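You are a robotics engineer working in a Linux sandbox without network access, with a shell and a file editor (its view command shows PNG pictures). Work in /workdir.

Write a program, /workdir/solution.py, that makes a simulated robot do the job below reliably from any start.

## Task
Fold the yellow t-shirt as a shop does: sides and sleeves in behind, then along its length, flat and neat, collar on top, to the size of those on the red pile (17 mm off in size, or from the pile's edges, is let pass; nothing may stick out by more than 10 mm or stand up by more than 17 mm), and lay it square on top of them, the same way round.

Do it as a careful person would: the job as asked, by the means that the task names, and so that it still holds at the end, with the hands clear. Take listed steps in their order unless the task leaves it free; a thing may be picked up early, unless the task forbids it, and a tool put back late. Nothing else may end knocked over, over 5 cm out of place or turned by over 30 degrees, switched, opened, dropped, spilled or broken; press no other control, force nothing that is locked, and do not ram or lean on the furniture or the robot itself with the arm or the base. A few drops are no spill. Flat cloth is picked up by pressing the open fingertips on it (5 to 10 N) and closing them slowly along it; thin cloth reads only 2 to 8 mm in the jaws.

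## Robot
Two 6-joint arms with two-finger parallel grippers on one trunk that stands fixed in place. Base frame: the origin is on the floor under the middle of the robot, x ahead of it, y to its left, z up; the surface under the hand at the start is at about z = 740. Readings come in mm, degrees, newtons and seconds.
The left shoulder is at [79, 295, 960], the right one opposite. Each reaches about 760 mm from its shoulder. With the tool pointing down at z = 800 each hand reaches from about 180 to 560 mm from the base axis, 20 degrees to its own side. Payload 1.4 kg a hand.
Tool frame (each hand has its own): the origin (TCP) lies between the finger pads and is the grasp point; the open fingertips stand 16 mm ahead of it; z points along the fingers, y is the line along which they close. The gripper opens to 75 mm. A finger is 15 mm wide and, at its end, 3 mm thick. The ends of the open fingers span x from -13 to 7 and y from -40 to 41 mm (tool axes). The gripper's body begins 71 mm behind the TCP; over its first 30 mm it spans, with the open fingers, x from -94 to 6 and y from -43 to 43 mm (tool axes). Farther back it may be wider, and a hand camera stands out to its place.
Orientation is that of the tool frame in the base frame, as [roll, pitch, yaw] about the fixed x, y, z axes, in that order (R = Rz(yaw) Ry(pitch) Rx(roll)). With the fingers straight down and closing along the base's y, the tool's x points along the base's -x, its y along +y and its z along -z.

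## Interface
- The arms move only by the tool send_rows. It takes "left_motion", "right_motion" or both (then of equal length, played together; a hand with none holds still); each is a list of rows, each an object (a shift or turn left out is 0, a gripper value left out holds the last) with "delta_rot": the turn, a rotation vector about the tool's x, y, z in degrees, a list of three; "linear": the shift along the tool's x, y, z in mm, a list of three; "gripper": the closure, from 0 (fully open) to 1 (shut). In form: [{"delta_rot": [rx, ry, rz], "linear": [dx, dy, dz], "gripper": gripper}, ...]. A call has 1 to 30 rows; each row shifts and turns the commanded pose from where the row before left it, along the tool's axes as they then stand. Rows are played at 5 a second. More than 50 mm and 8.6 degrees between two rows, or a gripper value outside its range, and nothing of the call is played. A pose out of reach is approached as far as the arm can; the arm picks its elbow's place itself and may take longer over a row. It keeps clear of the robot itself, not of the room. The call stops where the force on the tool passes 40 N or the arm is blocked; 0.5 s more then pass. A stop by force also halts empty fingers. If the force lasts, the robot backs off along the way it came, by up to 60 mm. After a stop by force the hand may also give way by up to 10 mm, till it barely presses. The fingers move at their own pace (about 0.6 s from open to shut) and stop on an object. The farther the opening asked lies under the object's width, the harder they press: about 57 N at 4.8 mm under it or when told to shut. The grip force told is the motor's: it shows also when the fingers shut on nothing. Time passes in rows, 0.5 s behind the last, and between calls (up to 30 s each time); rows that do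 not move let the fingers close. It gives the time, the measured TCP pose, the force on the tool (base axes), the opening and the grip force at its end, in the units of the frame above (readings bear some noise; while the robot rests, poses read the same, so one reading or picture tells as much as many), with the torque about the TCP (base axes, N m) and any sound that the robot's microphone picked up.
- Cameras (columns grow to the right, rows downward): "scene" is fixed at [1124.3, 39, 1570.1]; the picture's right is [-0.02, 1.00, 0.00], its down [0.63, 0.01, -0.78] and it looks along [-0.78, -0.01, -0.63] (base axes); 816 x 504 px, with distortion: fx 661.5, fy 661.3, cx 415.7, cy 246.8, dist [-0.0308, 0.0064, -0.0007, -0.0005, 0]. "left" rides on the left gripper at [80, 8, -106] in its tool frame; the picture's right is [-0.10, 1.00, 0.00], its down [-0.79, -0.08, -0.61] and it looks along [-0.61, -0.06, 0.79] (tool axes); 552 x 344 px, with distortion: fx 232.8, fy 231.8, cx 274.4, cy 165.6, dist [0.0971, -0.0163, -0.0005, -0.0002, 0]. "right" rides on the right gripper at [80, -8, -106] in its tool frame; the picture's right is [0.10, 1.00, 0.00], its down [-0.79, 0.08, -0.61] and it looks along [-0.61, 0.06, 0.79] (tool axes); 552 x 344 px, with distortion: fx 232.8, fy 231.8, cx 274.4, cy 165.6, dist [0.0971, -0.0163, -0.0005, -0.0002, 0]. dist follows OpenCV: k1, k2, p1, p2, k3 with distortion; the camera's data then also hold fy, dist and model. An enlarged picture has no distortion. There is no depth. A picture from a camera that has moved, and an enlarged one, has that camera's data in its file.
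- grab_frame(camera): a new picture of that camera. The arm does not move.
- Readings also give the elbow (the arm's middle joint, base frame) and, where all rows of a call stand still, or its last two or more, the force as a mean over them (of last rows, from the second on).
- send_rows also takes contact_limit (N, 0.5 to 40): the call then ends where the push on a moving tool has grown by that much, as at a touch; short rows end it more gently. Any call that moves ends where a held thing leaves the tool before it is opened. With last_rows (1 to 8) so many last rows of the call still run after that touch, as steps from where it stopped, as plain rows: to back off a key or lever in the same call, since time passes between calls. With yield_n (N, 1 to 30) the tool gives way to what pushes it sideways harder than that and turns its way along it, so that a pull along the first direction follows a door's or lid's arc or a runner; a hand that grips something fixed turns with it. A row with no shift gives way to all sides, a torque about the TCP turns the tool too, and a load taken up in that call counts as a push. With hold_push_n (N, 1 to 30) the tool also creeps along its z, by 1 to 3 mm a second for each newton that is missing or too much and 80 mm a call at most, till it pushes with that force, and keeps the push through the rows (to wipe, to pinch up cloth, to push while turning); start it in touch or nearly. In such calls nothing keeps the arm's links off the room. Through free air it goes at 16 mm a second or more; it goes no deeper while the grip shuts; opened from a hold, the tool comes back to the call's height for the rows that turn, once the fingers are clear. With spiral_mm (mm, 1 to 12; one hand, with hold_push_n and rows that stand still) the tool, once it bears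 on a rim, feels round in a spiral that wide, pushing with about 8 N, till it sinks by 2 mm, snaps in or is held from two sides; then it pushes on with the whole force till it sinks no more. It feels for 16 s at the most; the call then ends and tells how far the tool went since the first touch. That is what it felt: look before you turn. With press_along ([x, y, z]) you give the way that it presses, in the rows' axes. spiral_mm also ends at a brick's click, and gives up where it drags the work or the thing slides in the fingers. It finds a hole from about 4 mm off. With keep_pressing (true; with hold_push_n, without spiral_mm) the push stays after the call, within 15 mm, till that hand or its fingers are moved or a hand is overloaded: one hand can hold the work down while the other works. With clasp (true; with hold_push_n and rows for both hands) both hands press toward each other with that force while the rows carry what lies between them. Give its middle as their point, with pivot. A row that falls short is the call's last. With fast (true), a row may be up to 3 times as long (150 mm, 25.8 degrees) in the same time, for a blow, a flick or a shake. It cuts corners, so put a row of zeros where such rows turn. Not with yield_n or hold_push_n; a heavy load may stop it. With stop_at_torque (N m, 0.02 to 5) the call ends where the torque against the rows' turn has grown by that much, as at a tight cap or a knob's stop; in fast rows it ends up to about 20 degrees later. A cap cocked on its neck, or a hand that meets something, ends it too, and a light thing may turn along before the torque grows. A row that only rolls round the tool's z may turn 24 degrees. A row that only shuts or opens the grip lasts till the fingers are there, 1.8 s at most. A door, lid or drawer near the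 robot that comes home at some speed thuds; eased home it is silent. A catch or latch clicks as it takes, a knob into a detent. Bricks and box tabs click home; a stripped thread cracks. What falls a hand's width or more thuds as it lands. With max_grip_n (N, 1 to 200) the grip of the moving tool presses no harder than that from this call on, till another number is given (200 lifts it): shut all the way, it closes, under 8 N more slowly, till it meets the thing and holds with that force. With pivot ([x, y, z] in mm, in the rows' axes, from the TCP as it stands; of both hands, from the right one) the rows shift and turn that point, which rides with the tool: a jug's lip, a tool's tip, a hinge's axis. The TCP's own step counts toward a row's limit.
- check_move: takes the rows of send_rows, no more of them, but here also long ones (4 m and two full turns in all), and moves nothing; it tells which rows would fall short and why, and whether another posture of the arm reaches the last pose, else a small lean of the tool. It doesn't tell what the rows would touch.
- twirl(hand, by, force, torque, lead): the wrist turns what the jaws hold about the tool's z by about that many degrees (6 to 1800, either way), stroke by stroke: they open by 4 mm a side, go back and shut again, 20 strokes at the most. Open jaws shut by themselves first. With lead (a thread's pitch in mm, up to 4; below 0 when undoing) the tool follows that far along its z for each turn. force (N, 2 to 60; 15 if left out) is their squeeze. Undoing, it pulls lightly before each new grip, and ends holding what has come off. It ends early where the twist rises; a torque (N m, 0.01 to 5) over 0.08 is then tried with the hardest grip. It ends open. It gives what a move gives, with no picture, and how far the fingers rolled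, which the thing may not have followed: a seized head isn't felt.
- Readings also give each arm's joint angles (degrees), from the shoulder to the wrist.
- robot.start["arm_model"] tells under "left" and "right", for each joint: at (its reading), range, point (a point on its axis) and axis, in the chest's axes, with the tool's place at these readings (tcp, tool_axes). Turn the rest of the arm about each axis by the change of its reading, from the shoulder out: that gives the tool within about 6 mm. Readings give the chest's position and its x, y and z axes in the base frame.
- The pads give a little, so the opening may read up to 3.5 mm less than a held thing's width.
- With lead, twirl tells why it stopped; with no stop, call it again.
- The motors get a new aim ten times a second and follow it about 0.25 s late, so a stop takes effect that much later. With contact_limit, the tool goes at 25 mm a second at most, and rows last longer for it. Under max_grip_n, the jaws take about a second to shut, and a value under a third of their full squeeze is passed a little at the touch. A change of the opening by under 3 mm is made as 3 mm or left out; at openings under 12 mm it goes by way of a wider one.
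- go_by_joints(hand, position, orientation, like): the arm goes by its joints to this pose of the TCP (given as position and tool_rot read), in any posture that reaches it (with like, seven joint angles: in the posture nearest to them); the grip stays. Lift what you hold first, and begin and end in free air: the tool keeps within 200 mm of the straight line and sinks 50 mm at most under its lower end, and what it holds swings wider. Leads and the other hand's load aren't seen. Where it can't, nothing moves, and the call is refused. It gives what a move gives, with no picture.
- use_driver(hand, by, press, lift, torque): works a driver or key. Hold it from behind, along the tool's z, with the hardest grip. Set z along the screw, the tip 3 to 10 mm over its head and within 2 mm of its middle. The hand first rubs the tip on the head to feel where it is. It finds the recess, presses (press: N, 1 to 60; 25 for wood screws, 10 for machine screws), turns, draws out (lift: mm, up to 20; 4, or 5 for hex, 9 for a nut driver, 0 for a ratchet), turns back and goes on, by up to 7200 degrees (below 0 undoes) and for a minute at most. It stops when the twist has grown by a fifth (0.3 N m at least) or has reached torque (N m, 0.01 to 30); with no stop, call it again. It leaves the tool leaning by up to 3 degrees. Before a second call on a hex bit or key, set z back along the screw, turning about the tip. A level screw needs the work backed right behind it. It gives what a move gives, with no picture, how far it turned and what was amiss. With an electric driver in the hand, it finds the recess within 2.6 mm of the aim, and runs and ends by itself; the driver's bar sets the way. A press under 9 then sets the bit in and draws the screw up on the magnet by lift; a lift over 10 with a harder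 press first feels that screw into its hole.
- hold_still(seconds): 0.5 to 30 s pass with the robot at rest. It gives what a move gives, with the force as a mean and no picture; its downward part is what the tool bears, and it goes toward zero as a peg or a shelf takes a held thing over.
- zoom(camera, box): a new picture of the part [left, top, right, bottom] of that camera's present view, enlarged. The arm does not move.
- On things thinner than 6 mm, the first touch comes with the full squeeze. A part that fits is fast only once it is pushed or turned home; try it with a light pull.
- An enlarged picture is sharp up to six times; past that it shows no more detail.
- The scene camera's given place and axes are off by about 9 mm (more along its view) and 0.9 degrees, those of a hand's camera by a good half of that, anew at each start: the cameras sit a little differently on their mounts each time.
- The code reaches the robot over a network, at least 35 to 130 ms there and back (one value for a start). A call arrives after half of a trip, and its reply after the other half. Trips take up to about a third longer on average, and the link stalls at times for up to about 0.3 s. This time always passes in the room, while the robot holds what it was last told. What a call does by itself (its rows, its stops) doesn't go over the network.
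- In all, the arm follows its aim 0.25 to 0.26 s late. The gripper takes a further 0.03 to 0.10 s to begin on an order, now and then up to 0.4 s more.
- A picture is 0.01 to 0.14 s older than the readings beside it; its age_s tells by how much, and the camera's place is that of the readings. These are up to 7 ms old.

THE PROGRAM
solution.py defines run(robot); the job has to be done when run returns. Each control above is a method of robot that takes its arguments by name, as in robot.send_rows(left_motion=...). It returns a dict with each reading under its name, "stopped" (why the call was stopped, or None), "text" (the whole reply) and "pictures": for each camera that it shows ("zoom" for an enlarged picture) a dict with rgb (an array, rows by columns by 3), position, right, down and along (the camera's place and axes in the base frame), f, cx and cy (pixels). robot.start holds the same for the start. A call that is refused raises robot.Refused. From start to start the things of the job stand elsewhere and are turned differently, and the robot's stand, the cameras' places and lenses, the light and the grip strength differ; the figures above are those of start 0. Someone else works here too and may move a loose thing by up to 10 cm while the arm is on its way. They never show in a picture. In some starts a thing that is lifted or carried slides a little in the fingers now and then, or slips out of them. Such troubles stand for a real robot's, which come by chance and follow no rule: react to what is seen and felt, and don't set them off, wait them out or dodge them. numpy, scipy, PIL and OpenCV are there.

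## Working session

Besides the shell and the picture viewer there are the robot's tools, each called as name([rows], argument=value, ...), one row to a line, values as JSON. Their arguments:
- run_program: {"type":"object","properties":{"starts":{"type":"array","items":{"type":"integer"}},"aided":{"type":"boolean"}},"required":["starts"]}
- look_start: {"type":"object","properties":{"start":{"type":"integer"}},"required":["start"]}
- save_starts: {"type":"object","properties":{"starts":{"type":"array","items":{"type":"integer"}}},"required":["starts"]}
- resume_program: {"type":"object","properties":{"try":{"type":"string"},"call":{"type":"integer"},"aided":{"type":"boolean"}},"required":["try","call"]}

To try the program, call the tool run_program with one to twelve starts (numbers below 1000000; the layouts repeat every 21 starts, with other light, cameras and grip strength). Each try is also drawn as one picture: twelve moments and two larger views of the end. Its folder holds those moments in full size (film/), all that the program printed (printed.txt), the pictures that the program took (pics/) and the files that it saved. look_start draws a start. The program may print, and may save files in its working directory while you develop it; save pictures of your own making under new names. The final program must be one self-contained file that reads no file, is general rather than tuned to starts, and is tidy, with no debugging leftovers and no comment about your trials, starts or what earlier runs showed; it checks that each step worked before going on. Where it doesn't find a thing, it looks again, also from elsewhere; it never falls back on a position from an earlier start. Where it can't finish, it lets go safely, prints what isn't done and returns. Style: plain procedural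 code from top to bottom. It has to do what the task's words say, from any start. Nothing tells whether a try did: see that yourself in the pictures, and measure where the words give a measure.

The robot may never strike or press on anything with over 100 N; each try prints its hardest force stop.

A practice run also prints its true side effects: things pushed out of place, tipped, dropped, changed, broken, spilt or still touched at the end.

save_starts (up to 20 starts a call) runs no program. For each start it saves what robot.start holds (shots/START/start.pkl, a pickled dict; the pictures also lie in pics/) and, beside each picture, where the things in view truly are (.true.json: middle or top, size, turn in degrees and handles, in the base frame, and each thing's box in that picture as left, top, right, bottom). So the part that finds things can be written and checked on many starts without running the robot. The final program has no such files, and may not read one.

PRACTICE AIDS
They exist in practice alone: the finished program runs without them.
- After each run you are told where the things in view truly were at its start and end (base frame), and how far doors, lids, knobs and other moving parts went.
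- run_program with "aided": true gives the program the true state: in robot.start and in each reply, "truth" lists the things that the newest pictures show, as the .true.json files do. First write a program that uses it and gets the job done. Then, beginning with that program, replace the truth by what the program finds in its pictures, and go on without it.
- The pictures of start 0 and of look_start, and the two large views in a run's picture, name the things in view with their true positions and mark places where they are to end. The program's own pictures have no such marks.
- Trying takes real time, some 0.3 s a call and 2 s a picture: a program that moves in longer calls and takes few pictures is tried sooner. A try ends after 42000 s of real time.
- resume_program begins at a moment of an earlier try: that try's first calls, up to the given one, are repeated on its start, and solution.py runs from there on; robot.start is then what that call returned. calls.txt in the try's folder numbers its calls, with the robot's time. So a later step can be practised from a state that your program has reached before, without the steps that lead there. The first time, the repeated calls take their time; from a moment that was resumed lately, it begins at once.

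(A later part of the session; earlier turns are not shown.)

```bash
cd /workdir; grep "wall start" runs/005*/printed.txt; awk 'NR%3==0' /tmp/load.txt | head -30; cut -c1-330 runs/005_start2/printed.txt | head -45;  cut -c1-330 runs/005_start30/printed.txt | head -40
```

```text
runs/005_start0/printed.txt:wall start 16:18:08
runs/005_start2/printed.txt:wall start 16:18:08
runs/005_start30/printed.txt:wall start 16:18:08
runs/005_start33/printed.txt:wall start 16:18:08
16:18:13 0.48 0.11 0.03 2/142 1452 MemAvailable: 3586040 kB
16:19:43 0.18 0.11 0.03 2/142 1464 MemAvailable: 3591064 kB
16:21:13 0.04 0.08 0.03 1/141 1476 MemAvailable: 3607760 kB
16:22:43 0.03 0.07 0.02 1/136 1497 MemAvailable: 3680580 kB
16:24:13 0.00 0.05 0.01 2/134 1520 MemAvailable: 3718852 kB
16:25:43 0.00 0.03 0.01 2/134 1532 MemAvailable: 3741092 kB
16:27:13 0.06 0.05 0.01 1/134 1544 MemAvailable: 3736856 kB
16:28:43 0.01 0.03 0.00 2/134 1556 MemAvailable: 3741004 kB
16:30:13 0.06 0.04 0.00 2/132 1568 MemAvailable: 3743016 kB
16:31:43 0.17 0.07 0.01 1/126 1705 MemAvailable: 3780088 kB
wall start 16:18:08
  #1 send_rows t=2.8 real=8/8 L [348.5, 366.0, 1024.2] F[2.6, 0.9, 2.0] w74.9 R [371.5, -202.1, 974.7] F[0.9, -0.3, 0.7] w74.9 
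[array([ 0.1,  0.3, -0.2,  0.4,  0.2,  0. ]), array([ 0.3,  0.4, -0.4,  0.1,  0.3,  0.4])] [array([-0.5, -0.1, -1.5]), array([ 0.5,  0.9, -1. ])]
  #4 send_rows t=4.2 real=4/16 L [417.4, 424.8, 981.4] F[-4.9, -2.2, -2.1] w74.9 R [391.3, -139.1, 1077.7] F[3.0, 1.0, 2.1] w74.9 
[array([ 0. ,  0.2, -0.3,  0.1, -0.2,  0. ]), array([ 0.3,  0.5, -0.5,  0.6, -0.1,  0.3])] [array([ 1. , -0.8,  0.3]), array([-1.2,  2. , -0.6])]
  #7 send_rows t=5.7 real=3/22 L [373.8, 287.9, 984.5] F[-0.8, -0.1, -0.9] w74.9 R [441.8, -168.7, 1093.1] F[4.4, 1.6, 3.3] w74.9 
[array([-0.1,  0.1,  0.2, -0.2, -0.1, -0.1]), array([ 0.1, -0.3, -0. , -0. ,  0.1, -0.3])] [array([ 0.2,  0.1, -1.5]), array([-0.5,  0.1,  2.4])]
  #10 send_rows t=7.3 real=5/30 L [298.6, 272.4, 1117.8] F[0.7, 1.7, -2.4] w74.9 R [296.7, -371.5, 1133.5] F[2.0, -0.2, 3.9] w74.9 
[array([-0.1, -0.4,  0.7, -0.2, -0.1, -0.2]), array([ 1.4,  0.4, -0.5, -0.7,  0.5,  0.9])] [array([-1.2,  0.2, -2.6]), array([4.4, 2.3, 1.4])]
  #13 send_rows t=9.1 real=5/38 L [493.9, 278.6, 1015.1] F[-6.8, 1.2, -4.5] w74.9 R [385.8, -129.4, 1242.4] F[-2.0, -4.0, -6.8] w74.9 
[array([ 0.2, -0.2,  0.5, -0.1,  0.1,  0. ]), array([ 0.2, -0.7,  0.7, -0.1,  0. ,  0.5])] [array([-1.6, -0.7, -1.2]), array([-3.1, -1. ,  0.2])]
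  #16 send_rows t=10.8 real=5/46 L [284.1, 258.6, 928.1] F[1.1, -0.8, 0.5] w74.9 R [391.1, -216.8, 1027.2] F[-4.1, 1.5, -3.1] w74.9 
[array([-0.2,  0.6, -0.3, -0.2,  0.4, -0.8]), array([-0. ,  0.2, -0.4, -0.1,  0.1, -0.1])] [array([ 2.2,  2.5, -2.3]), array([ 2. , -0.7,  0.6])]
  #19 send_rows t=12.2 real=4/54 L [332.2, 190.8, 976.0] F[3.5, -0.3, 2.8] w74.9 R [353.8, -221.8, 964.2] F[3.3, -1.2, 1.7] w74.9 
[array([-0.7,  0.1, -0.2,  0.4, -0.5, -0.7]), array([ 0. ,  1. , -1.2,  1. ,  0.1, -0.6])] [array([ 0.4,  2.3, -0.2]), array([ 2.4, -0.7,  0.9])]
  #22 send_rows t=14.0 real=5/62 L [375.1, 261.1, 934.5] F[-5.8, -2.5, -1.2] w74.9 R [350.8, -217.9, 1011.6] F[-5.0, 0.2, -2.7] w74.9 
[array([-0.1, -0.2,  0.2, -0.1,  0.1, -0.5]), array([-0.2, -0.3,  0.5, -0.3, -0.2, -0.2])] [array([-0.4,  0.9, -0.4]), array([-0.7, -0.9, -0.9])]
  #25 send_rows t=15.4 real=4/68 L [435.7, 248.7, 992.1] F[-6.4, 1.1, -3.2] w74.9 R [323.3, -153.2, 1064.1] F[-1.7, -1.0, -2.8] w74.9 
[array([ 0.1, -0.7,  1.3, -0.9, -0.1, -0.1]), array([-0.1, -0.3,  0.5, -0.4,  0. , -0.1])] [array([-0.8, -0.5, -0.4]), array([ 0.3, -1.1, -0.8])]
  #28 send_rows t=17.0 real=4/73 L [321.8, 173.5, 978.9] F[4.2, 0.7, 1.9] w74.9 R [337.4, -196.1, 1026.3] F[0.3, 0.7, 1.3] w74.9 
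[array([ 0.1,  0.2, -0.2,  0.2,  0.2, -0.1]), array([ 0.4,  0.3, -0.6,  0.4,  0.3, -0. ])] [array([ 0. , -0. , -0.4]), array([0.2, 0.9, 0.4])]
  #31 send_rows t=19.3 real=6/83 L [376.5, 239.6, 962.7] F[-4.0, 0.2, -0.5] w74.9 R [373.3, -154.3, 999.5] F[-4.1, 0.1, -1.8] w74.9 
[array([ 0.1, -0.7,  0.7, -0.6, -0.2, -0.1]), array([ 0.2,  0. , -0.4,  0.5, -0.3, -0.4])] [array([-0.7, -0.8,  0.7]), array([-0.8,  1.4,  2.5])]
  #34 send_rows t=21.4 real=5/91 L [420.5, 344.2, 961.1] F[2.7, 2.1, 0.1] w74.9 R [326.4, -128.9, 1183.8] F[3.7, -1.8, 3.4] w74.9 
[array([-0. ,  0.5, -0.4,  0.4,  0.2, -0.1]), array([ 0.2,  0.7, -0.7, -0. ,  0.4,  0.3])] [array([-0.5,  0.2, -1.8]), array([3.1, 0.5, 0.2])]
  #37 send_rows t=23.0 real=4/97 L [319.2, 128.3, 938.5] F[-2.3, 0.6, -1.5] w74.9 R [410.9, -126.6, 1035.8] F[0.8, 0.2, 2.3] w74.9 
[array([ 0.3, -0.4,  0.4, -0.2, -0.3,  0.1]), array([-0.1,  0.1, -0.5,  0.3, -0.2, -0.3])] [array([-1.7, -1.5,  1.3]), array([ 0.5, -0.6,  1.8])]
  #40 send_rows t=24.2 real=3/103 L [321.4, 162.5, 951.6] F[2.6, -1.2, 0.6] w74.9 R [380.8, -139.7, 1005.1] F[2.2, 0.6, 0.0] w74.9 
[array([ 0.3, -0.1, -0.1,  0.3, -0.2,  0.1]), array([-0.2,  0. ,  0. ,  0. ,  0.1, -0.5])] [array([-1.7, -1.9,  1.5]), array([-0. , -1.3, -0.2])]
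left [347.8 210.1 756. ] (array([ 11.3,  32.3, 119.3,  28.4,  90. ,  45.9]), np.float64(203.69482708636593))
right [418.5  61.5 756. ] (array([43. , 73.5, 38.4, 62.1, 89.8, 26.2]), np.float64(11.878394118398887))
  #43 send_rows t=26.5 real=6/111 L [346.0, 211.3, 925.9] F[2.5, -1.0, 0.9] w52.9 R [413.6, 60.3, 920.5] F[-6.2, -7.1, -2.4] w52.9 
  #44 send_rows t=27.9 real=28/138 L [348.7, 210.6, 777.0] F[-0.7, -0.2, 1.6] w52.9 R [416.5, 62.8, 778.6] F[-4.8, -4.4, 0.9] w52.9 
  #47 send_rows t=29.6 real=69/217 L [351.5, 205.4, 757.7] F[-0.9, 1.5, 8.4] w52.6 R [417.6, 64.7, 762.9] F[-2.6, -3.5, 5.6] w52.9 
  #50 send_rows t=37.6 real=303/531 L [354.2, 204.0, 756.3] F[-0.9, -0.5, 8.1] w5.0 R [417.8, 70.4, 763.6] F[0.9, 1.5, 5.7] w2.9 
{'name': 'yellow t-shirt', 'centre': [401.0, 141.0, 763.0], 'corners': [[375.0, 24.0, 742.0], [518.0, 129.0, 742.0], [392.0, 251.0, 744.0], [286.0, 153.0, 748.0]], 'top_z': 831.0, 'own_corners': [[330.0, 142.0, 741.0], [367.0, 134.0, 741.0], [429.0, 62.0, 742.0], [354.0, 206.0, 740.0]], 'lies_open': 0.22, 'neck': [492.0, 139.0, 
  #54 send_rows t=40.9 real=79/623 L [560.1, 243.4, 1232.2] F[-3.0, -5.4, -4.0] w5.0 R [551.0, -83.5, 1233.6] F[-3.8, 4.5, -4.6] w2.9 
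{'name': 'yellow t-shirt', 'centre': [584.0, 92.0, 1179.0], 'corners': [[553.0, -94.0, 1159.0], [614.0, -68.0, 1208.0], [621.0, 252.0, 1258.0], [539.0, 242.0, 1211.0]], 'top_z': 1269.0, 'own_corners': [[551.0, 31.0, 1062.0], [581.0, -51.0, 1095.0], [572.0, -73.0, 1221.0], [582.0, 237.0, 1219.0]], 'lies_open': 0.2, 'neck': [626.0
half 201.79432387586635
  #58 send_rows t=44.7 real=90/724 L [304.1, 246.6, 789.5] F[2.5, -5.2, 0.8] w5.0 R [302.0, -72.4, 796.3] F[-0.1, 5.4, -0.8] w2.9  left hand out of reach, approached as far as the arm can: row 14 (row 14: the arm would meet the robot's body; short by 9.0 mm and 1.0 degrees)
{'name': 'yellow t-shirt', 'centre': [351.0, 95.0, 765.0], 'corners': [[291.0, -87.0, 745.0], [469.0, 11.0, 742.0], [369.0, 257.0, 769.0], [274.0, 257.0, 754.0]], 'top_z': 809.0, 'own_corners': [[401.0, 27.0, 742.0], [417.0, -38.0, 742.0], [317.0, -69.0, 776.0], [313.0, 242.0, 767.0]], 'lies_open': 0.38, 'neck': [398.0, 132.0, 7
  #60 send_rows t=46.4 real=25/753 L [292.4, 269.3, 903.2] F[0.3, 0.7, -2.5] w45.0 R [289.0, -111.8, 897.7] F[0.5, 0.6, -2.8] w45.0 
  #61 send_rows t=48.3 real=6/759 L [388.0, 312.5, 1230.2] F[-0.5, 0.4, -1.2] w45.0 R [389.8, -306.5, 1219.2] F[-2.0, -0.9, -6.8] w45.0 
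{'name': 'yellow t-shirt', 'centre': [349.0, 124.0, 758.0], 'corners': [[316.0, -65.0, 753.0], [507.0, 76.0, 742.0], [359.0, 303.0, 749.0], [274.0, 271.0, 746.0]], 'top_z': 797.0, 'own_corners': [[380.0, 39.0, 742.0], [374.0, -19.0, 742.0], [321.0, -52.0, 747.0], [326.0, 262.0, 744.0]], 'lies_open': 0.39, 'neck': [404.0, 143.0, 
  #65 hold_still t=50.2 real=3/765 L [387.9, 312.6, 1230.1] F[0.0, 0.8, -1.4] w45.0 R [389.9, -307.3, 1219.9] F[0.2, -0.2, -0.9] w45.0 
wall start 16:18:08
  #1 send_rows t=2.4 real=7/8 L [349.6, 366.8, 1025.9] F[2.2, 0.2, 2.5] w75.0 R [470.4, -212.2, 958.6] F[-1.1, 0.7, 0.5] w75.0 
[array([ 0.1,  0.3, -0.4,  0.2,  0.4,  0. ]), array([ 0.4,  0.4, -0.6,  0.6,  0.4,  0.3])] [array([0.6, 0.7, 0.2]), array([-0.4,  1.7,  0.1])]
  #4 send_rows t=3.8 real=4/14 L [414.9, 425.3, 980.8] F[-3.3, -2.3, -1.4] w75.0 R [390.8, -134.9, 1079.1] F[1.2, 0.2, -2.5] w75.0 
[array([-0.2, -0.3,  0.4, -0. , -0.3, -0.2]), array([ 1. ,  0.4, -0.5,  0.1, -0. ,  0.6])] [array([-1.5, -0.3, -0.3]), array([-1.7,  6.2,  0.8])]
  #7 send_rows t=5.4 real=4/21 L [445.4, 377.6, 1124.7] F[0.9, 0.9, 0.6] w75.0 R [301.6, -354.4, 1035.3] F[0.2, -1.1, 2.2] w75.0 
[array([-0.7, -0.1,  0.2,  0. , -0.6, -0.8]), array([ 2.4, -0.1, -0.4,  0.1,  1.1,  1.8])] [array([-0.9,  3. , -0.9]), array([1.1, 6.7, 3.2])]
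  #10 send_rows t=6.8 real=3/27 L [374.2, 290.9, 983.4] F[3.6, 2.4, 2.3] w75.0 R [494.8, -278.2, 1010.2] F[-6.0, -0.6, -3.6] w75.0 
[array([-0.5,  0.5,  0. , -0.1, -0. , -0.5]), array([ 0.3,  0.4,  0.8, -0.5,  0.3,  0.5])] [array([ 0.6,  3.1, -2.6]), array([-0.7,  1.1, -6.1])]
  #13 send_rows t=8.2 real=4/33 L [297.4, 273.7, 1116.8] F[0.4, 2.0, -3.9] w75.0 R [393.6, -209.9, 1025.9] F[6.0, -0.3, 2.9] w75.0 
[array([-0.8, -1.2,  1.4, -0.6, -0.9, -0.9]), array([ 1.2,  1. , -1. , -0.6,  0.3,  0.9])] [array([-2.4,  1.5, -3.6]), array([ 4.5,  6.2, -0.7])]
  #16 send_rows t=9.9 real=5/42 L [519.2, 199.4, 989.1] F[-5.7, -0.3, -2.4] w75.0 R [449.2, -289.5, 948.4] F[1.6, -0.9, 1.2] w75.0 
[array([-0.5, -0.8,  3.6, -1.8,  0.2, -0.7]), array([ 0.7,  0.4, -0.3,  0. , -0.1,  0.2])] [array([ -2.6,   5.3, -10.2]), array([ 0.7,  5. , -1.4])]
  #19 send_rows t=11.3 real=4/49 L [425.5, 211.5, 1022.8] F[3.7, -0.5, 0.9] w75.0 R [376.3, -258.6, 937.0] F[-4.5, 0.7, -2.5] w75.0 
[array([ 0.4,  1. , -0.1, -0.7,  0.3,  0.1]), array([ 0.5, -0.3, -0.4,  0.1,  0.4,  0.5])] [array([ 2.8, -1.6, -3.4]), array([0.8, 1.6, 2.1])]
  #22 send_rows t=12.6 real=4/56 L [438.1, 174.6, 1113.7] F[-2.4, 1.5, -4.2] w75.0 R [323.7, -315.2, 947.5] F[4.1, -2.2, 2.0] w75.0 
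[array([ 0.1, -0.8,  0.9, -0.4, -0.1, -0.1]), array([ 0.7,  0.8, -1.2,  0.5, -0.1,  0.4])] [array([-2.2,  0.3,  0.3]), array([3.4, 3.4, 2.3])]
  #25 send_rows t=14.0 real=3/62 L [334.4, 188.7, 978.7] F[2.9, -1.6, 3.7] w75.0 R [339.2, -195.7, 1026.1] F[-4.8, 0.4, -3.5] w75.0 
[array([-0.4,  0.6, -1. ,  0.6, -0.3, -0.6]), array([ 0.3,  0.2, -0.3, -0.3,  0.1,  0.3])] [array([2.6, 0.2, 2.5]), array([2. , 1.3, 0.2])]
  #28 send_rows t=15.4 real=3/68 L [337.2, 341.4, 1064.4] F[-2.5, -3.2, -3.8] w75.0 R [378.8, -183.9, 1064.0] F[-0.6, -1.1, -2.4] w75.0 
[array([-0.1,  0. ,  0.7, -0.6, -0. , -0.3]), array([ 0.3,  0.7, -0.7,  0.1, -0.2,  0.1])] [array([ 0.7,  1.3, -2.9]), array([ 1.8,  3.1, -0.5])]
  #31 send_rows t=17.1 real=4/75 L [434.0, 251.5, 994.8] F[-0.8, 0.3, -0.1] w75.0 R [361.7, -126.0, 1074.8] F[-4.9, 0.7, -3.3] w75.0 
[array([-0.5, -0.9,  0.9, -0.1, -0.6, -0.7]), array([ 0.1,  0.1, -0.2, -0. ,  0.1, -0.1])] [array([-2.5,  2.3,  2.3]), array([0.3, 0.4, 0.3])]
  #34 send_rows t=19.0 real=5/83 L [321.6, 172.1, 976.1] F[2.8, 0.7, 1.7] w75.0 R [373.9, -153.7, 997.8] F[-1.5, -0.1, -1.1] w75.0 
[array([ 0.4,  0.3,  0.3, -0.5,  0.3,  0.1]), array([ 0.5, -0.3, -0.1, -0.2,  0.4,  0.5])] [array([-0.2, -1.4, -3.2]), array([-0.2,  2. ,  0.8])]
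  #37 send_rows t=20.5 real=4/90 L [343.1, 191.5, 1092.9] F[-0.8, 0.3, -3.2] w75.0 R [324.0, -126.8, 1181.6] F[-1.1, -0.4, -3.9] w75.0 
[array([-0.1,  0.1,  0.4, -0.6, -0.3,  0.1]), array([ 0.6, -0.2,  0.8, -1.2,  0.2,  0.4])] [array([ 1.3, -0.5, -2. ]), array([ 0.7,  2.6, -2. ])]
  #40 send_rows t=22.2 real=4/96 L [332.9, 155.2, 1070.9] F[1.6, 0.2, 3.2] w75.0 R [283.4, -226.7, 1221.7] F[0.4, -2.2, 2.6] w75.0 
[array([ 0.2,  0.3, -0.3, -0. ,  0.1, -0.1]), array([-0.9,  0.2,  0.1,  0.1, -0.9, -1.1])] [array([ 0.9, -0.7,  0.1]), array([ 0.8, -0.8, -1.3])]
left [488.5  74.3 756. ] (array([24.7, 71.9, 42.4, 65.8, 90. , 36.5]), np.float64(16.023779981760413))
right [497.1 -89.1 756. ] (array([23.3, 74.1, 38. , 68. , 90. , 28.6]), np.float64(11.471705335867512))
  #43 send_rows t=23.7 real=4/103 L [429.8, 122.8, 1060.9] F[-4.9, 1.8, -3.6] w53.0 R [403.0, -185.5, 1153.8] F[-2.2, -1.4, -4.4] w53.0  right hand out of reach, approached as far as the arm can: row 3 (row 3: joint 4 at its end (1 is at the shoulder); short by 11.0 mm and 3.0 degrees)
  #44 send_rows t=25.1 real=4/107 L [497.6, 72.5, 944.3] F[-4.4, 1.5, -1.4] w53.0 R [476.5, -174.9, 1042.5] F[3.2, -0.3, 2.5] w53.0 
  #47 send_rows t=26.2 real=3/113 L [508.6, 62.8, 920.3] F[-1.5, 1.0, 0.3] w53.0 R [489.3, -165.9, 1013.8] F[-4.6, -2.2, -1.6] w53.0 
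  #50 send_rows t=28.8 real=6/121 L [510.4, 63.0, 919.5] F[0.1, -0.2, 0.0] w0.0 R [489.9, -166.8, 1012.1] F[-1.2, 0.1, -0.9] w0.0 
{'name': 'yellow t-shirt', 'centre': [505.0, -5.0, 773.0], 'corners': [[439.0, -97.0, 742.0], [619.0, -50.0, 742.0], [474.0, 120.0, 746.0], [412.0, 46.0, 741.0]], 'top_z': 857.0, 'own_corners': [[447.0, 22.0, 741.0], [478.0, 0.0, 741.0], [496.0, -101.0, 741.0], [486.0, 86.0, 741.0]], 'lies_open': 0.22, 'neck': [590.0, -54.0, 741
  #54 send_rows t=32.1 real=9/135 L [408.4, 339.2, 1233.0] F[0.2, 0.1, 0.3] w0.0 R [333.8, -342.2, 1335.6] F[1.6, 2.1, 5.3] w0.0  right hand out of reach, approached as far as the arm can: row 10 (row 10: joint 4 at its end (1 is at the shoulder); short by 24.0 mm and 3.0 degrees)
{'name': 'yellow t-shirt', 'centre': [505.0, -5.0, 773.0], 'corners': [[439.0, -97.0, 742.0], [619.0, -50.0, 742.0], [474.0, 120.0, 746.0], [412.0, 46.0, 741.0]], 'top_z': 857.0, 'own_corners': [[447.0, 22.0, 741.0], [478.0, 0.0, 741.0], [496.0, -101.0, 741.0], [486.0, 86.0, 741.0]], 'lies_open': 0.22, 'neck': [590.0, -54.0, 741
half 682.0848831928283
  #58 send_rows t=36.0 real=11/149 L [193.9, 54.6, 838.5] F[1.1, 0.3, 1.3] w0.0 R [219.7, 36.0, 971.2] F[1.4, -0.3, -0.4] w0.0  left hand out of reach, approached as far as the arm can: row 14 (row 14: the arm would meet the robot's body; short by 7.0 mm and 1.0 degrees)
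```

View /workdir/runs/005_start2/film.png

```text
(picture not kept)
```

```bash
cd /workdir; pkill -f "sleep 30"; cat > dev/sheet.py <<'EOF'
import cv2, numpy as np
def sheet(ims,path,cols=4,w=None,labels=None,rgb=True):
    w=w or ims[0].shape[1]; h=int(round(ims[0].shape[0]*w/ims[0].shape[1]))
    out=[]
    for i,im in enumerate(ims):
        if im.dtype==bool: im=im.astype(np.uint8)*255
        if im.ndim==2: im=cv2.cvtColor(im,cv2.COLOR_GRAY2RGB)
        im=cv2.resize(np.ascontiguousarray(im),(w,h),interpolation=cv2.INTER_AREA)
        if labels is not None:
            cv2.putText(im,str(labels[i]),(3,14),0,0.45,(0,0,0),3,cv2.LINE_AA); cv2.putText(im,str(labels[i]),(3,14),0,0.45,(255,255,255),1,cv2.LINE_AA)
        out.append(im)
    cols=min(cols,len(out))
    while len(out)%cols: out.append(np.zeros_like(out[0]))
    im=np.vstack([np.hstack(out[i:i+cols]) for i in range(0,len(out),cols)])
    cv2.imwrite(path,im[...,::-1] if rgb else im)
EOF
cat > /tmp/t.py <<'EOF'
import sys; sys.path.insert(0,'/workdir/dev')
from rec import *; from sheet import *
L=load('/workdir/runs/005_start2')
P=[(n,c,dec(p)) for n,_,_,d in L for c,p in d['pictures'].items()]
sel=[x for x in P if x[0]<=30 and x[1]!='scene'][:20]
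sheet([p['rgb'] for n,c,p in sel],'/workdir/view/a.png',5,330,[f'{n}{c}' for n,c,p in sel])
sel=[x for x in P if x[0]>44 and x[1]!='scene']
sheet([p['rgb'] for n,c,p in sel],'/workdir/view/b.png',4,440,[f'{n}{c}' for n,c,p in sel])
print(L[58][3]['text'])
L=load('/workdir/runs/005_start30'); print(L[43][3]['text'], len(L[43][2]['left_motion']))
EOF
python3 /tmp/t.py
```

```text
time_s: 44.7
left_position: [304.1, 246.6, 789.5]
left_tool_rot: [-172.5, 22.8, 174.6]
left_force: [2.5, -5.2, 0.8]
left_ft_torque: [-0.08, 0.08, 0.16]
left_gripper_width: 5.0
left_grip_force: 53.0
left_joint angles: [7.5, 3.9, 0.0, 151.1, 1.9, 83.3, 2.0]
left_elbow: [97.8, 295.1, 1223.0]
left hand out of reach, approached as far as the arm can: row 14 (row 14: the arm would meet the robot's body; short by 9.0 mm and 1.0 degrees)
right_position: [302.0, -72.4, 796.3]
right_tool_rot: [173.6, 27.5, -141.5]
right_force: [-0.1, 5.4, -0.8]
right_ft_torque: [0.1, 0.05, 0.01]
right_gripper_width: 2.9
right_grip_force: 52.9
right_joint angles: [40.2, 15.2, 0.0, 136.1, 1.0, 84.4, 1.5]
right_elbow: [128.3, -241.9, 1215.0]
left joints allow a turn about the tool's z of: [120.0, -130.0]
right joints allow a turn about the tool's z of: [120.0, -120.0]
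chest position: [-0.1, 0.2, 960.0]
chest axes: [[1.0, 0.0, 0.0], [0.0, 1.0, 0.0], [0.0, 0.0, 1.0]]
time_s: 23.7
left_position: [429.8, 122.8, 1060.9]
left_tool_rot: [-149.9, 0.8, -139.3]
left_force: [-4.9, 1.8, -3.6]
left_ft_torque: [-0.06, -0.05, -0.02]
left_gripper_width: 53.0
left_grip_force: 0.0
left_joint angles: [14.0, 13.1, 0.0, 78.1, 63.1, 73.8, 58.3]
left_elbow: [136.8, 281.0, 1216.9]
right_position: [403.0, -185.5, 1153.8]
right_tool_rot: [153.4, 0.0, 117.1]
right_force: [-2.2, -1.4, -4.4]
right_ft_torque: [0.04, 0.02, 0.02]
right_gripper_width: 53.0
right_grip_force: 0.2
right_joint angles: [7.9, 9.7, 0.0, 57.8, 87.1, 81.5, 72.8]
right_elbow: [123.7, -291.1, 1220.0]
right hand out of reach, approached as far as the arm can: row 3 (row 3: joint 4 at its end (1 is at the shoulder); short by 11.0 mm and 3.0 degrees)
left joints allow a turn about the tool's z of: [180.0, -60.0]
right joints allow a turn about the tool's z of: [40.0, 0.0]
chest position: [0.2, 0.3, 959.9]
chest axes: [[1.0, 0.0, 0.0], [0.0, 1.0, 0.0], [0.0, 0.0, 1.0]] 7
```

View /workdir/view/a.png

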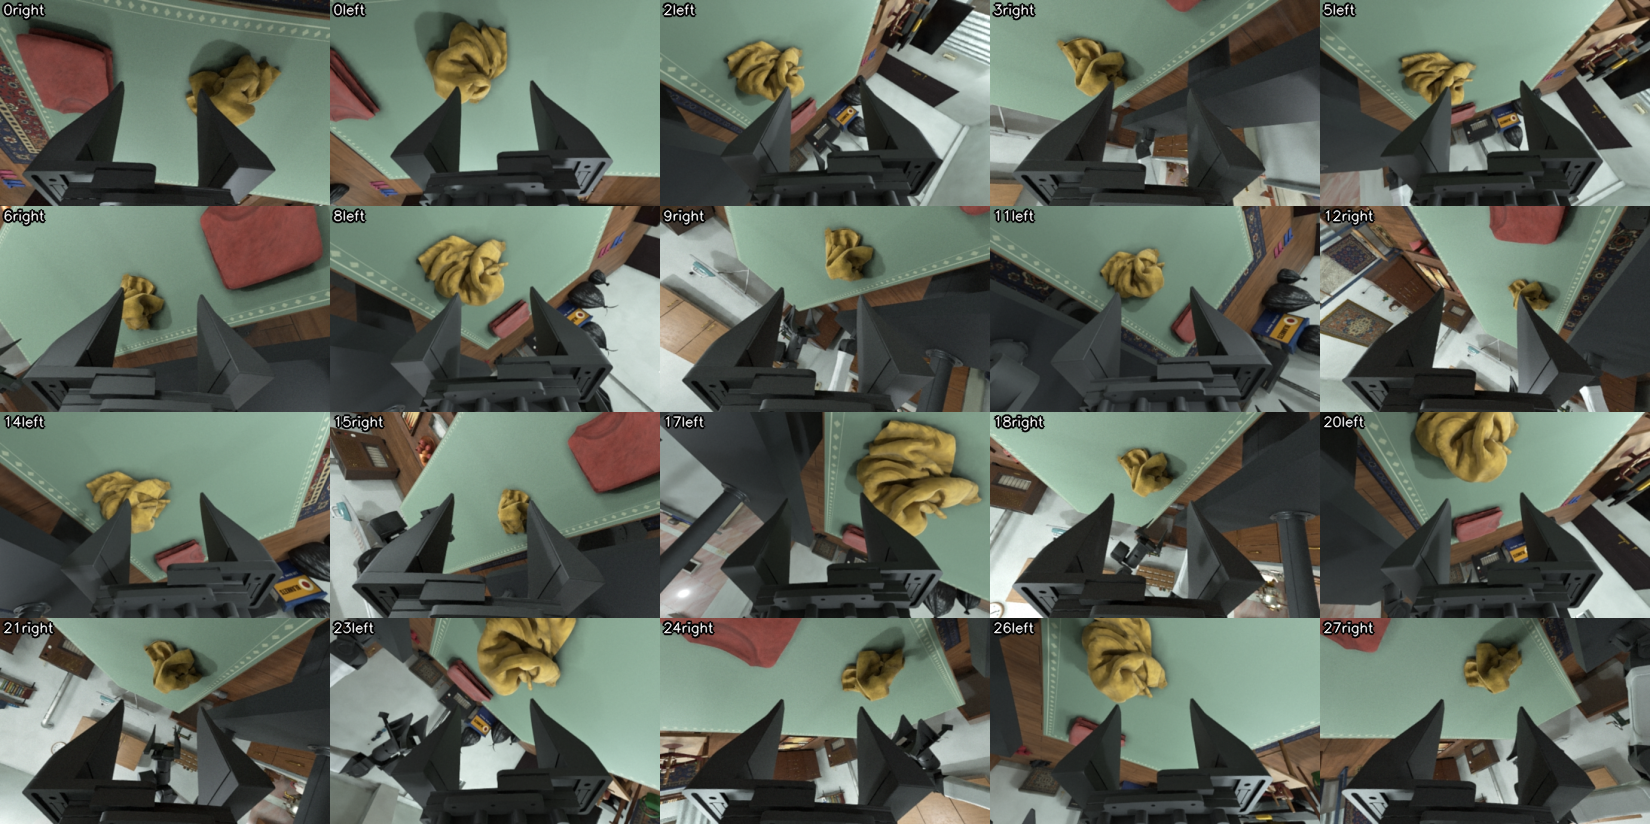

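View /workdir/view/b.png

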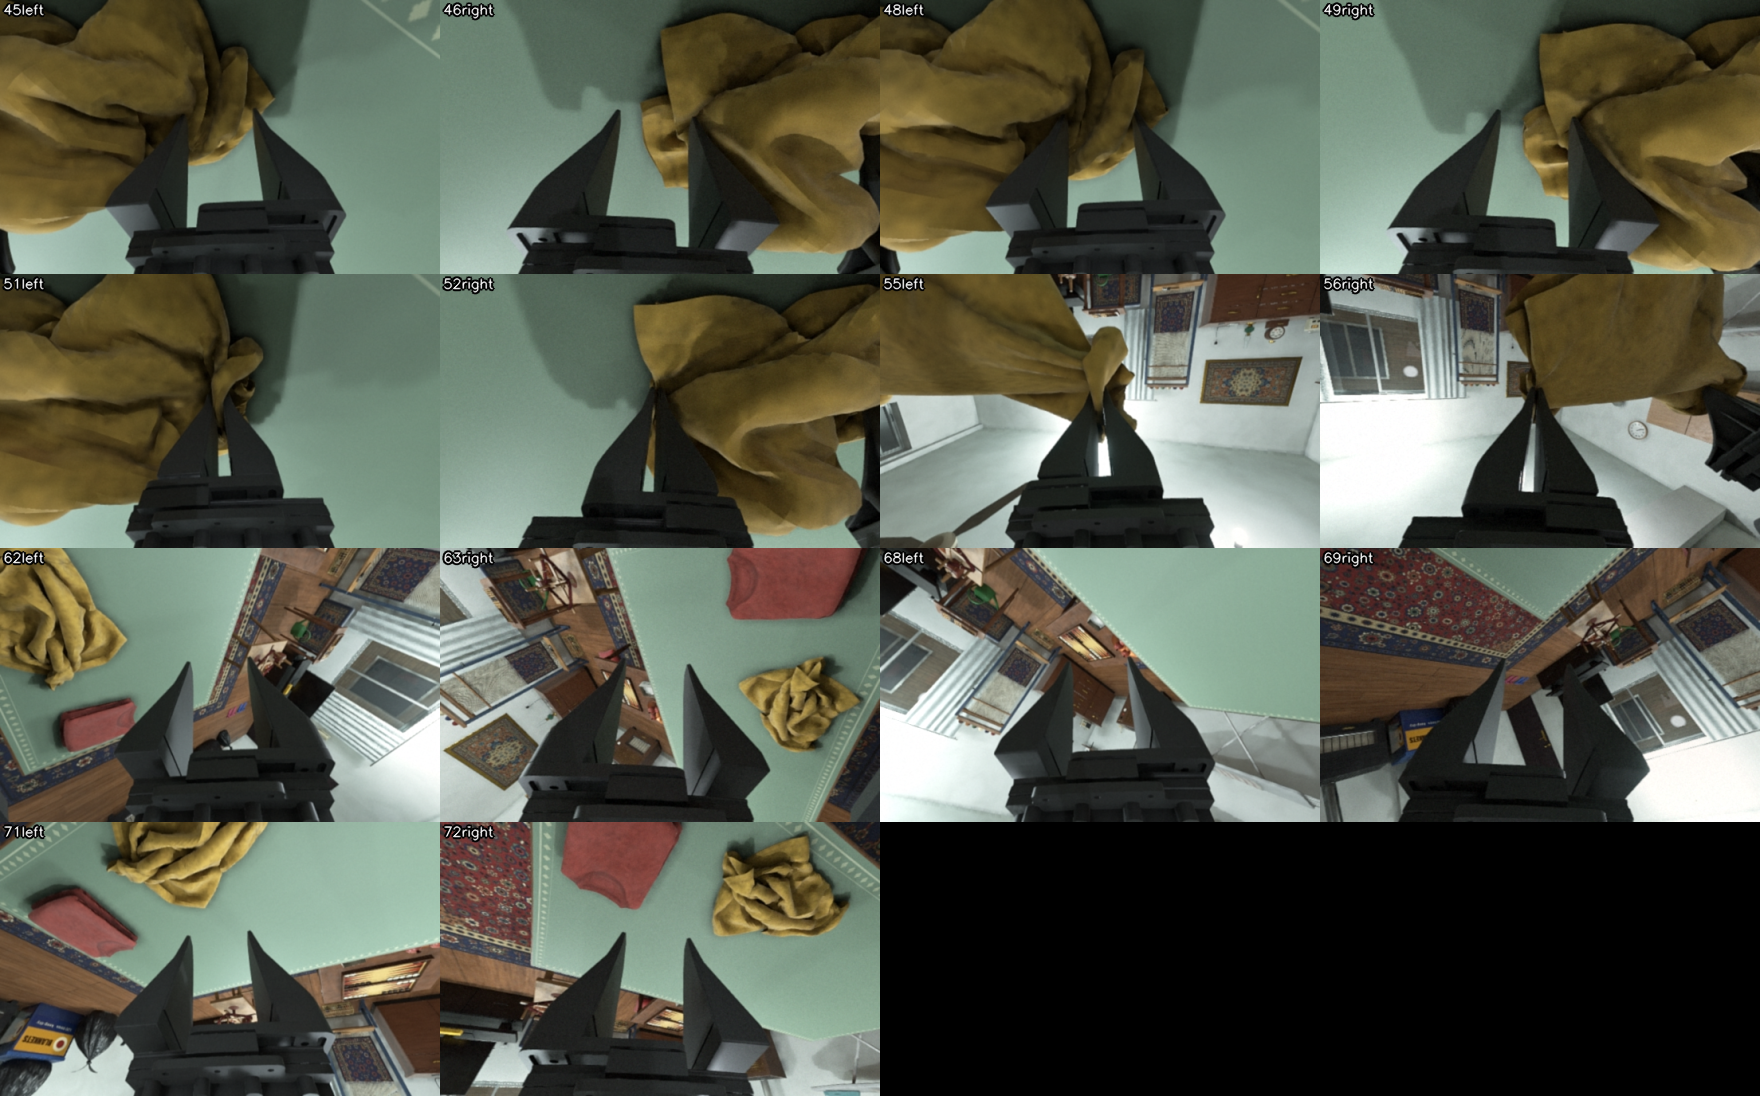

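```bash
cd /workdir; cat > /tmp/t.py <<'EOF'
import sys; sys.path.insert(0,'/workdir/dev')
from rec import *; from sheet import *
import pickle
np.set_printoptions(precision=3,suppress=True,linewidth=200)
ims=[];acc={'left':[],'right':[]}
H=np.zeros((400,400))
for s in range(40):
    d=pickle.load(open(f'/workdir/shots/{s}/start.pkl','rb'))
    row=[]
    for c,p in d['pictures'].items():
        a=np.log(cv2.GaussianBlur(p['rgb'].astype('f4'),(0,0),0.8)+4)
        u=a[...,1]-a[...,0]; v=a[...,1]-a[...,2]
        H+=np.histogram2d(u.ravel(),v.ravel(),400,[[-1.4,0.6],[-0.5,1.5]])[0]
        g=(u>0.1)&(v>0.05); y=(v>0.55)&(u>-0.45); r=(u<-0.55)&(v<0.15)
        row+=[np.array([np.median(u[m]),np.median(v[m])]) for m in (g,y)]
        if c!='scene': acc[c].append(g)
    if s<14: print(s,*row)
h=np.log1p(H); cv2.imwrite('/workdir/view/h.png',cv2.resize(cv2.applyColorMap((h/h.max()*255).astype('u1'),cv2.COLORMAP_TURBO),(688,688)))
ims=[]
for run in ('005_start0','005_start2','005_start30','005_start33'):
    L=load('/workdir/runs/'+run)
    for hand in ('left','right'):
        P=[dec(p)['rgb'] for n,_,_,d in L for c,p in d['pictures'].items() if c==hand and n<43]
        ims.append(np.percentile(P,85,axis=0).astype('u1'))
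m=[np.mean(ims[i::2],0).astype('u1') for i in (0,1)]
for im in m:
    for x in range(0,552,50): cv2.line(im,(x,0),(x,344),(255,0,0),1)
    for y in range(0,344,50): cv2.line(im,(0,y),(552,y),(255,0,0),1)
cv2.imwrite('/workdir/view/a.png',np.hstack([cv2.imread('/workdir/view/h.png'),np.vstack(m)[...,::-1]]))
EOF
python3 /tmp/t.py
```

```text
0 [0.164 0.126] [-0.198  0.646] [0.152 0.105] [-0.208  0.704] [0.16  0.118] [-0.206  0.687]
1 [0.215 0.15 ] [-0.15   0.661] [0.197 0.148] [-0.16   0.711] [0.16  0.154] [-0.199  0.708]
2 [0.222 0.119] [-0.136  0.639] [0.184 0.128] [-0.175  0.71 ] [0.194 0.12 ] [-0.168  0.673]
3 [0.112 0.125] [-0.224  0.751] [0.198 0.079] [-0.156  0.679] [0.152 0.064] [-0.205  0.613]
4 [0.183 0.162] [-0.206  0.615] [0.192 0.134] [-0.154  0.688] [0.173 0.153] [-0.191  0.714]
5 [0.203 0.139] [-0.142  0.649] [0.147 0.17 ] [-0.206  0.75 ] [0.17  0.139] [-0.181  0.713]
6 [0.191 0.164] [-0.195  0.617] [0.117 0.177] [-0.247  0.744] [0.18  0.157] [-0.184  0.702]
7 [0.187 0.126] [-0.179  0.643] [0.132 0.126] [-0.225  0.718] [0.181 0.103] [-0.184  0.669]
8 [0.153 0.138] [-0.196  0.634] [0.107 0.189] [-0.255  0.74 ] [0.182 0.129] [-0.173  0.667]
9 [0.152 0.104] [-0.199  0.633] [0.205 0.059] [-0.158  0.644] [0.185 0.074] [-0.175  0.646]
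10 [0.179 0.137] [-0.183  0.649] [0.181 0.133] [-0.187  0.721] [0.15  0.138] [-0.211  0.673]
11 [0.168 0.148] [-0.171  0.659] [0.208 0.076] [-0.149  0.667] [0.132 0.154] [-0.22   0.684]
12 [0.199 0.076] [-0.161  0.613] [0.206 0.069] [-0.158  0.648] [0.233 0.057] [-0.14   0.637]
13 [0.188 0.114] [-0.16   0.673] [0.189 0.11 ] [-0.157  0.69 ] [0.185 0.073] [-0.228  0.62 ]
```

View /workdir/view/a.png

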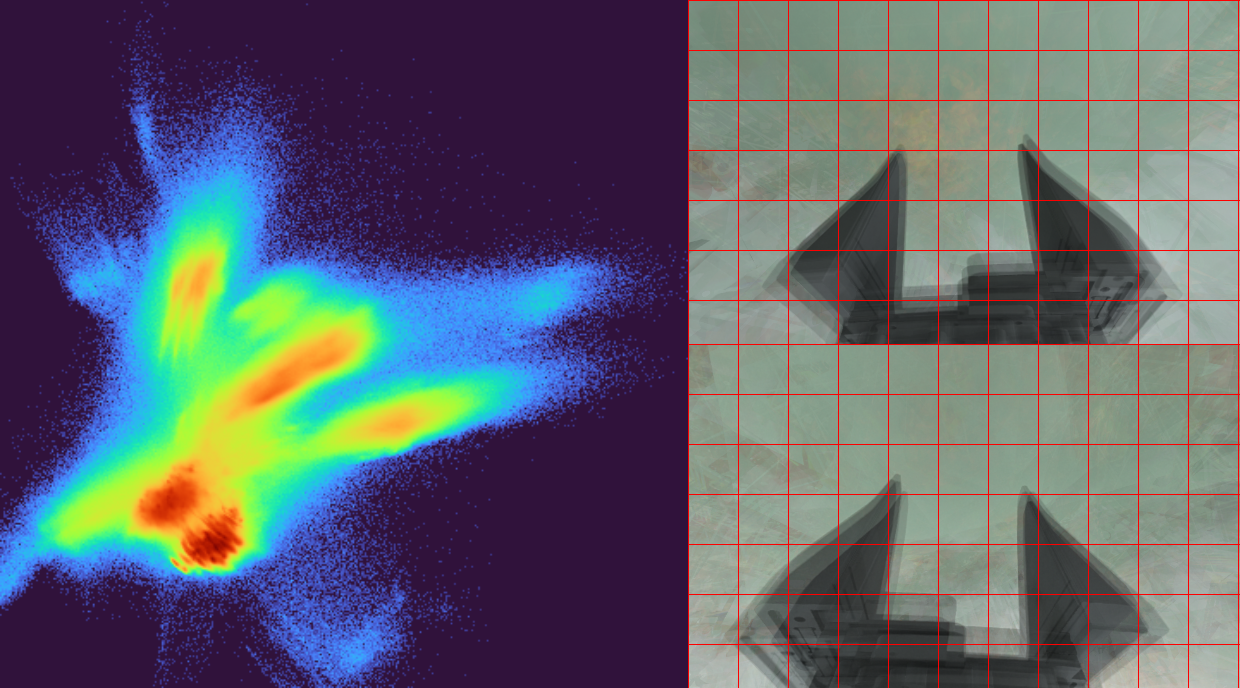

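```bash
cd /workdir; cat > dev/vis0.py <<'EOF'
from kin import *
from scipy import ndimage as ndi
TABLE_Z=740.
def chroma(rgb,blur=0.7):
    a=np.log(cv2.GaussianBlur(rgb.astype(np.float32),(0,0),blur)+4)
    return a[...,1]-a[...,0],a[...,1]-a[...,2],np.exp(a[...,1])
def cast_of(rgbs):
    uv=[]
    for rgb in rgbs:
        u,v,l=chroma(rgb[::3,::3]); m=(u+v>0.2)&(u>0.06)&(v>0)&(l>70); uv.append(np.c_[u[m],v[m]])
    return np.median(np.vstack(uv),0)-[0.175,0.125]
def classes(rgb,cast):
    u,v,l=chroma(rgb); u-=cast[0]; v-=cast[1]
    green=(u+v>0.16)&(u>-0.01)&(v>0.02)&(v<0.3)&(l>45)
    yellow=(v>0.36)&(u>-0.08-0.3*v)&(u<0.08)
    red=(u<-0.3)&(v<0.12)
    return green,yellow,red,l
GRIP=np.array([[205,128],[228,135],[228,272],[268,272],[272,240],[328,240],[316,135],[340,118],[385,175],[455,225],[508,288],[462,344],[120,344],[58,280],[110,220],[170,178]])
def grip_mask(hand):
    m=np.zeros((344,552),np.uint8); cv2.fillPoly(m,[GRIP if hand=='left' else np.c_[549-GRIP[:,0],GRIP[:,1]]],1); return m>0
def rays(pic,px):
    K=np.array([[pic['f'],0,pic['cx']],[0,pic.get('fy',pic['f']),pic['cy']],[0,0,1]])
    xy=cv2.undistortPoints(np.asarray(px,float).reshape(-1,1,2),K,np.asarray(pic.get('dist',np.zeros(5)),float)).reshape(-1,2)
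    d=np.c_[xy,np.ones(len(xy))]; return d/np.linalg.norm(d,axis=1,keepdims=True)
def project(pic,C,A,P):
    c=(np.asarray(P,float)-C)@A; z=np.maximum(c[...,2],1e-6); x=c[...,0]/z; y=c[...,1]/z
    k1,k2,p1,p2,_=pic.get('dist',np.zeros(5)); r2=np.minimum(x*x+y*y,3.0); k=1+k1*r2+k2*r2*r2
    x=np.clip(x,-9,9); y=np.clip(y,-9,9)
    return np.stack([pic['cx']+pic['f']*(x*k+2*p1*x*y+p2*(r2+2*x*x)),pic['cy']+pic.get('fy',pic['f'])*(y*k+p1*(r2+2*y*y)+2*p2*x*y)],-1)
def given(pic): return np.array(pic['position'],float),Rot.from_matrix(np.c_[pic['right'],pic['down'],pic['along']]).as_matrix()
def disk(r): return cv2.getStructuringElement(cv2.MORPH_ELLIPSE,(2*r+1,2*r+1))
def table_rim(pic,cam,cast):
    g,y,r,l=classes(pic['rgb'],cast)
    g=cv2.morphologyEx(g.astype(np.uint8),cv2.MORPH_OPEN,disk(2))
    n,lab,st,_=cv2.connectedComponentsWithStats(g)
    g=np.isin(lab,[i for i in range(1,n) if st[i,4]>1500]).astype(np.uint8)
    cs=cv2.findContours(g,cv2.RETR_EXTERNAL,cv2.CHAIN_APPROX_NONE)[0]
    bad=np.ones(g.shape,bool); bad[4:-4,4:-4]=False
    if cam!='scene': bad|=grip_mask(cam)
    out=[]
    for c in cs:
        c=c[:,0]; out.append(ndi.gaussian_filter1d(c.astype(float),2,axis=0,mode='wrap')[~bad[c[:,1],c[:,0]]][::6])
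    return np.vstack(out) if out else np.zeros((0,2))
EOF
cat > /tmp/t.py <<'EOF'
import sys; sys.path.insert(0,'/workdir/dev')
from rec import *; from sheet import *; from vis0 import *
L=load('/workdir/runs/005_start30')
P=[(n,c,dec(p)) for n,_,_,d in L for c,p in d['pictures'].items() if n<43]
cast={c:cast_of([p['rgb'] for n,cc,p in P if cc==c]) for c in ('left','right','scene')}
ims=[]; top=np.zeros((1000,1000,3),'u1')
for n,c,p in P:
    px=table_rim(p,c,cast[c]); im=p['rgb'].copy()
    for x,y in px: cv2.circle(im,(int(x),int(y)),2,(255,0,255),-1)
    ims.append(im)
    C,A=given(p); d=rays(p,px)@A.T; W=C+d*((740-C[2])/d[:,2:])
    col=tuple(int(x) for x in np.random.randint(80,255,3))
    for w in W[d[:,2]<-0.05]: cv2.circle(top,(int(600-w[1]/3),int(800-w[0]/3)),1,col,-1)
sheet(ims[1:13],'/workdir/view/a.png',4,400); cv2.imwrite('/workdir/view/b.png',top[200:900])
EOF
python3 /tmp/t.py
```

```text
(no output)
```

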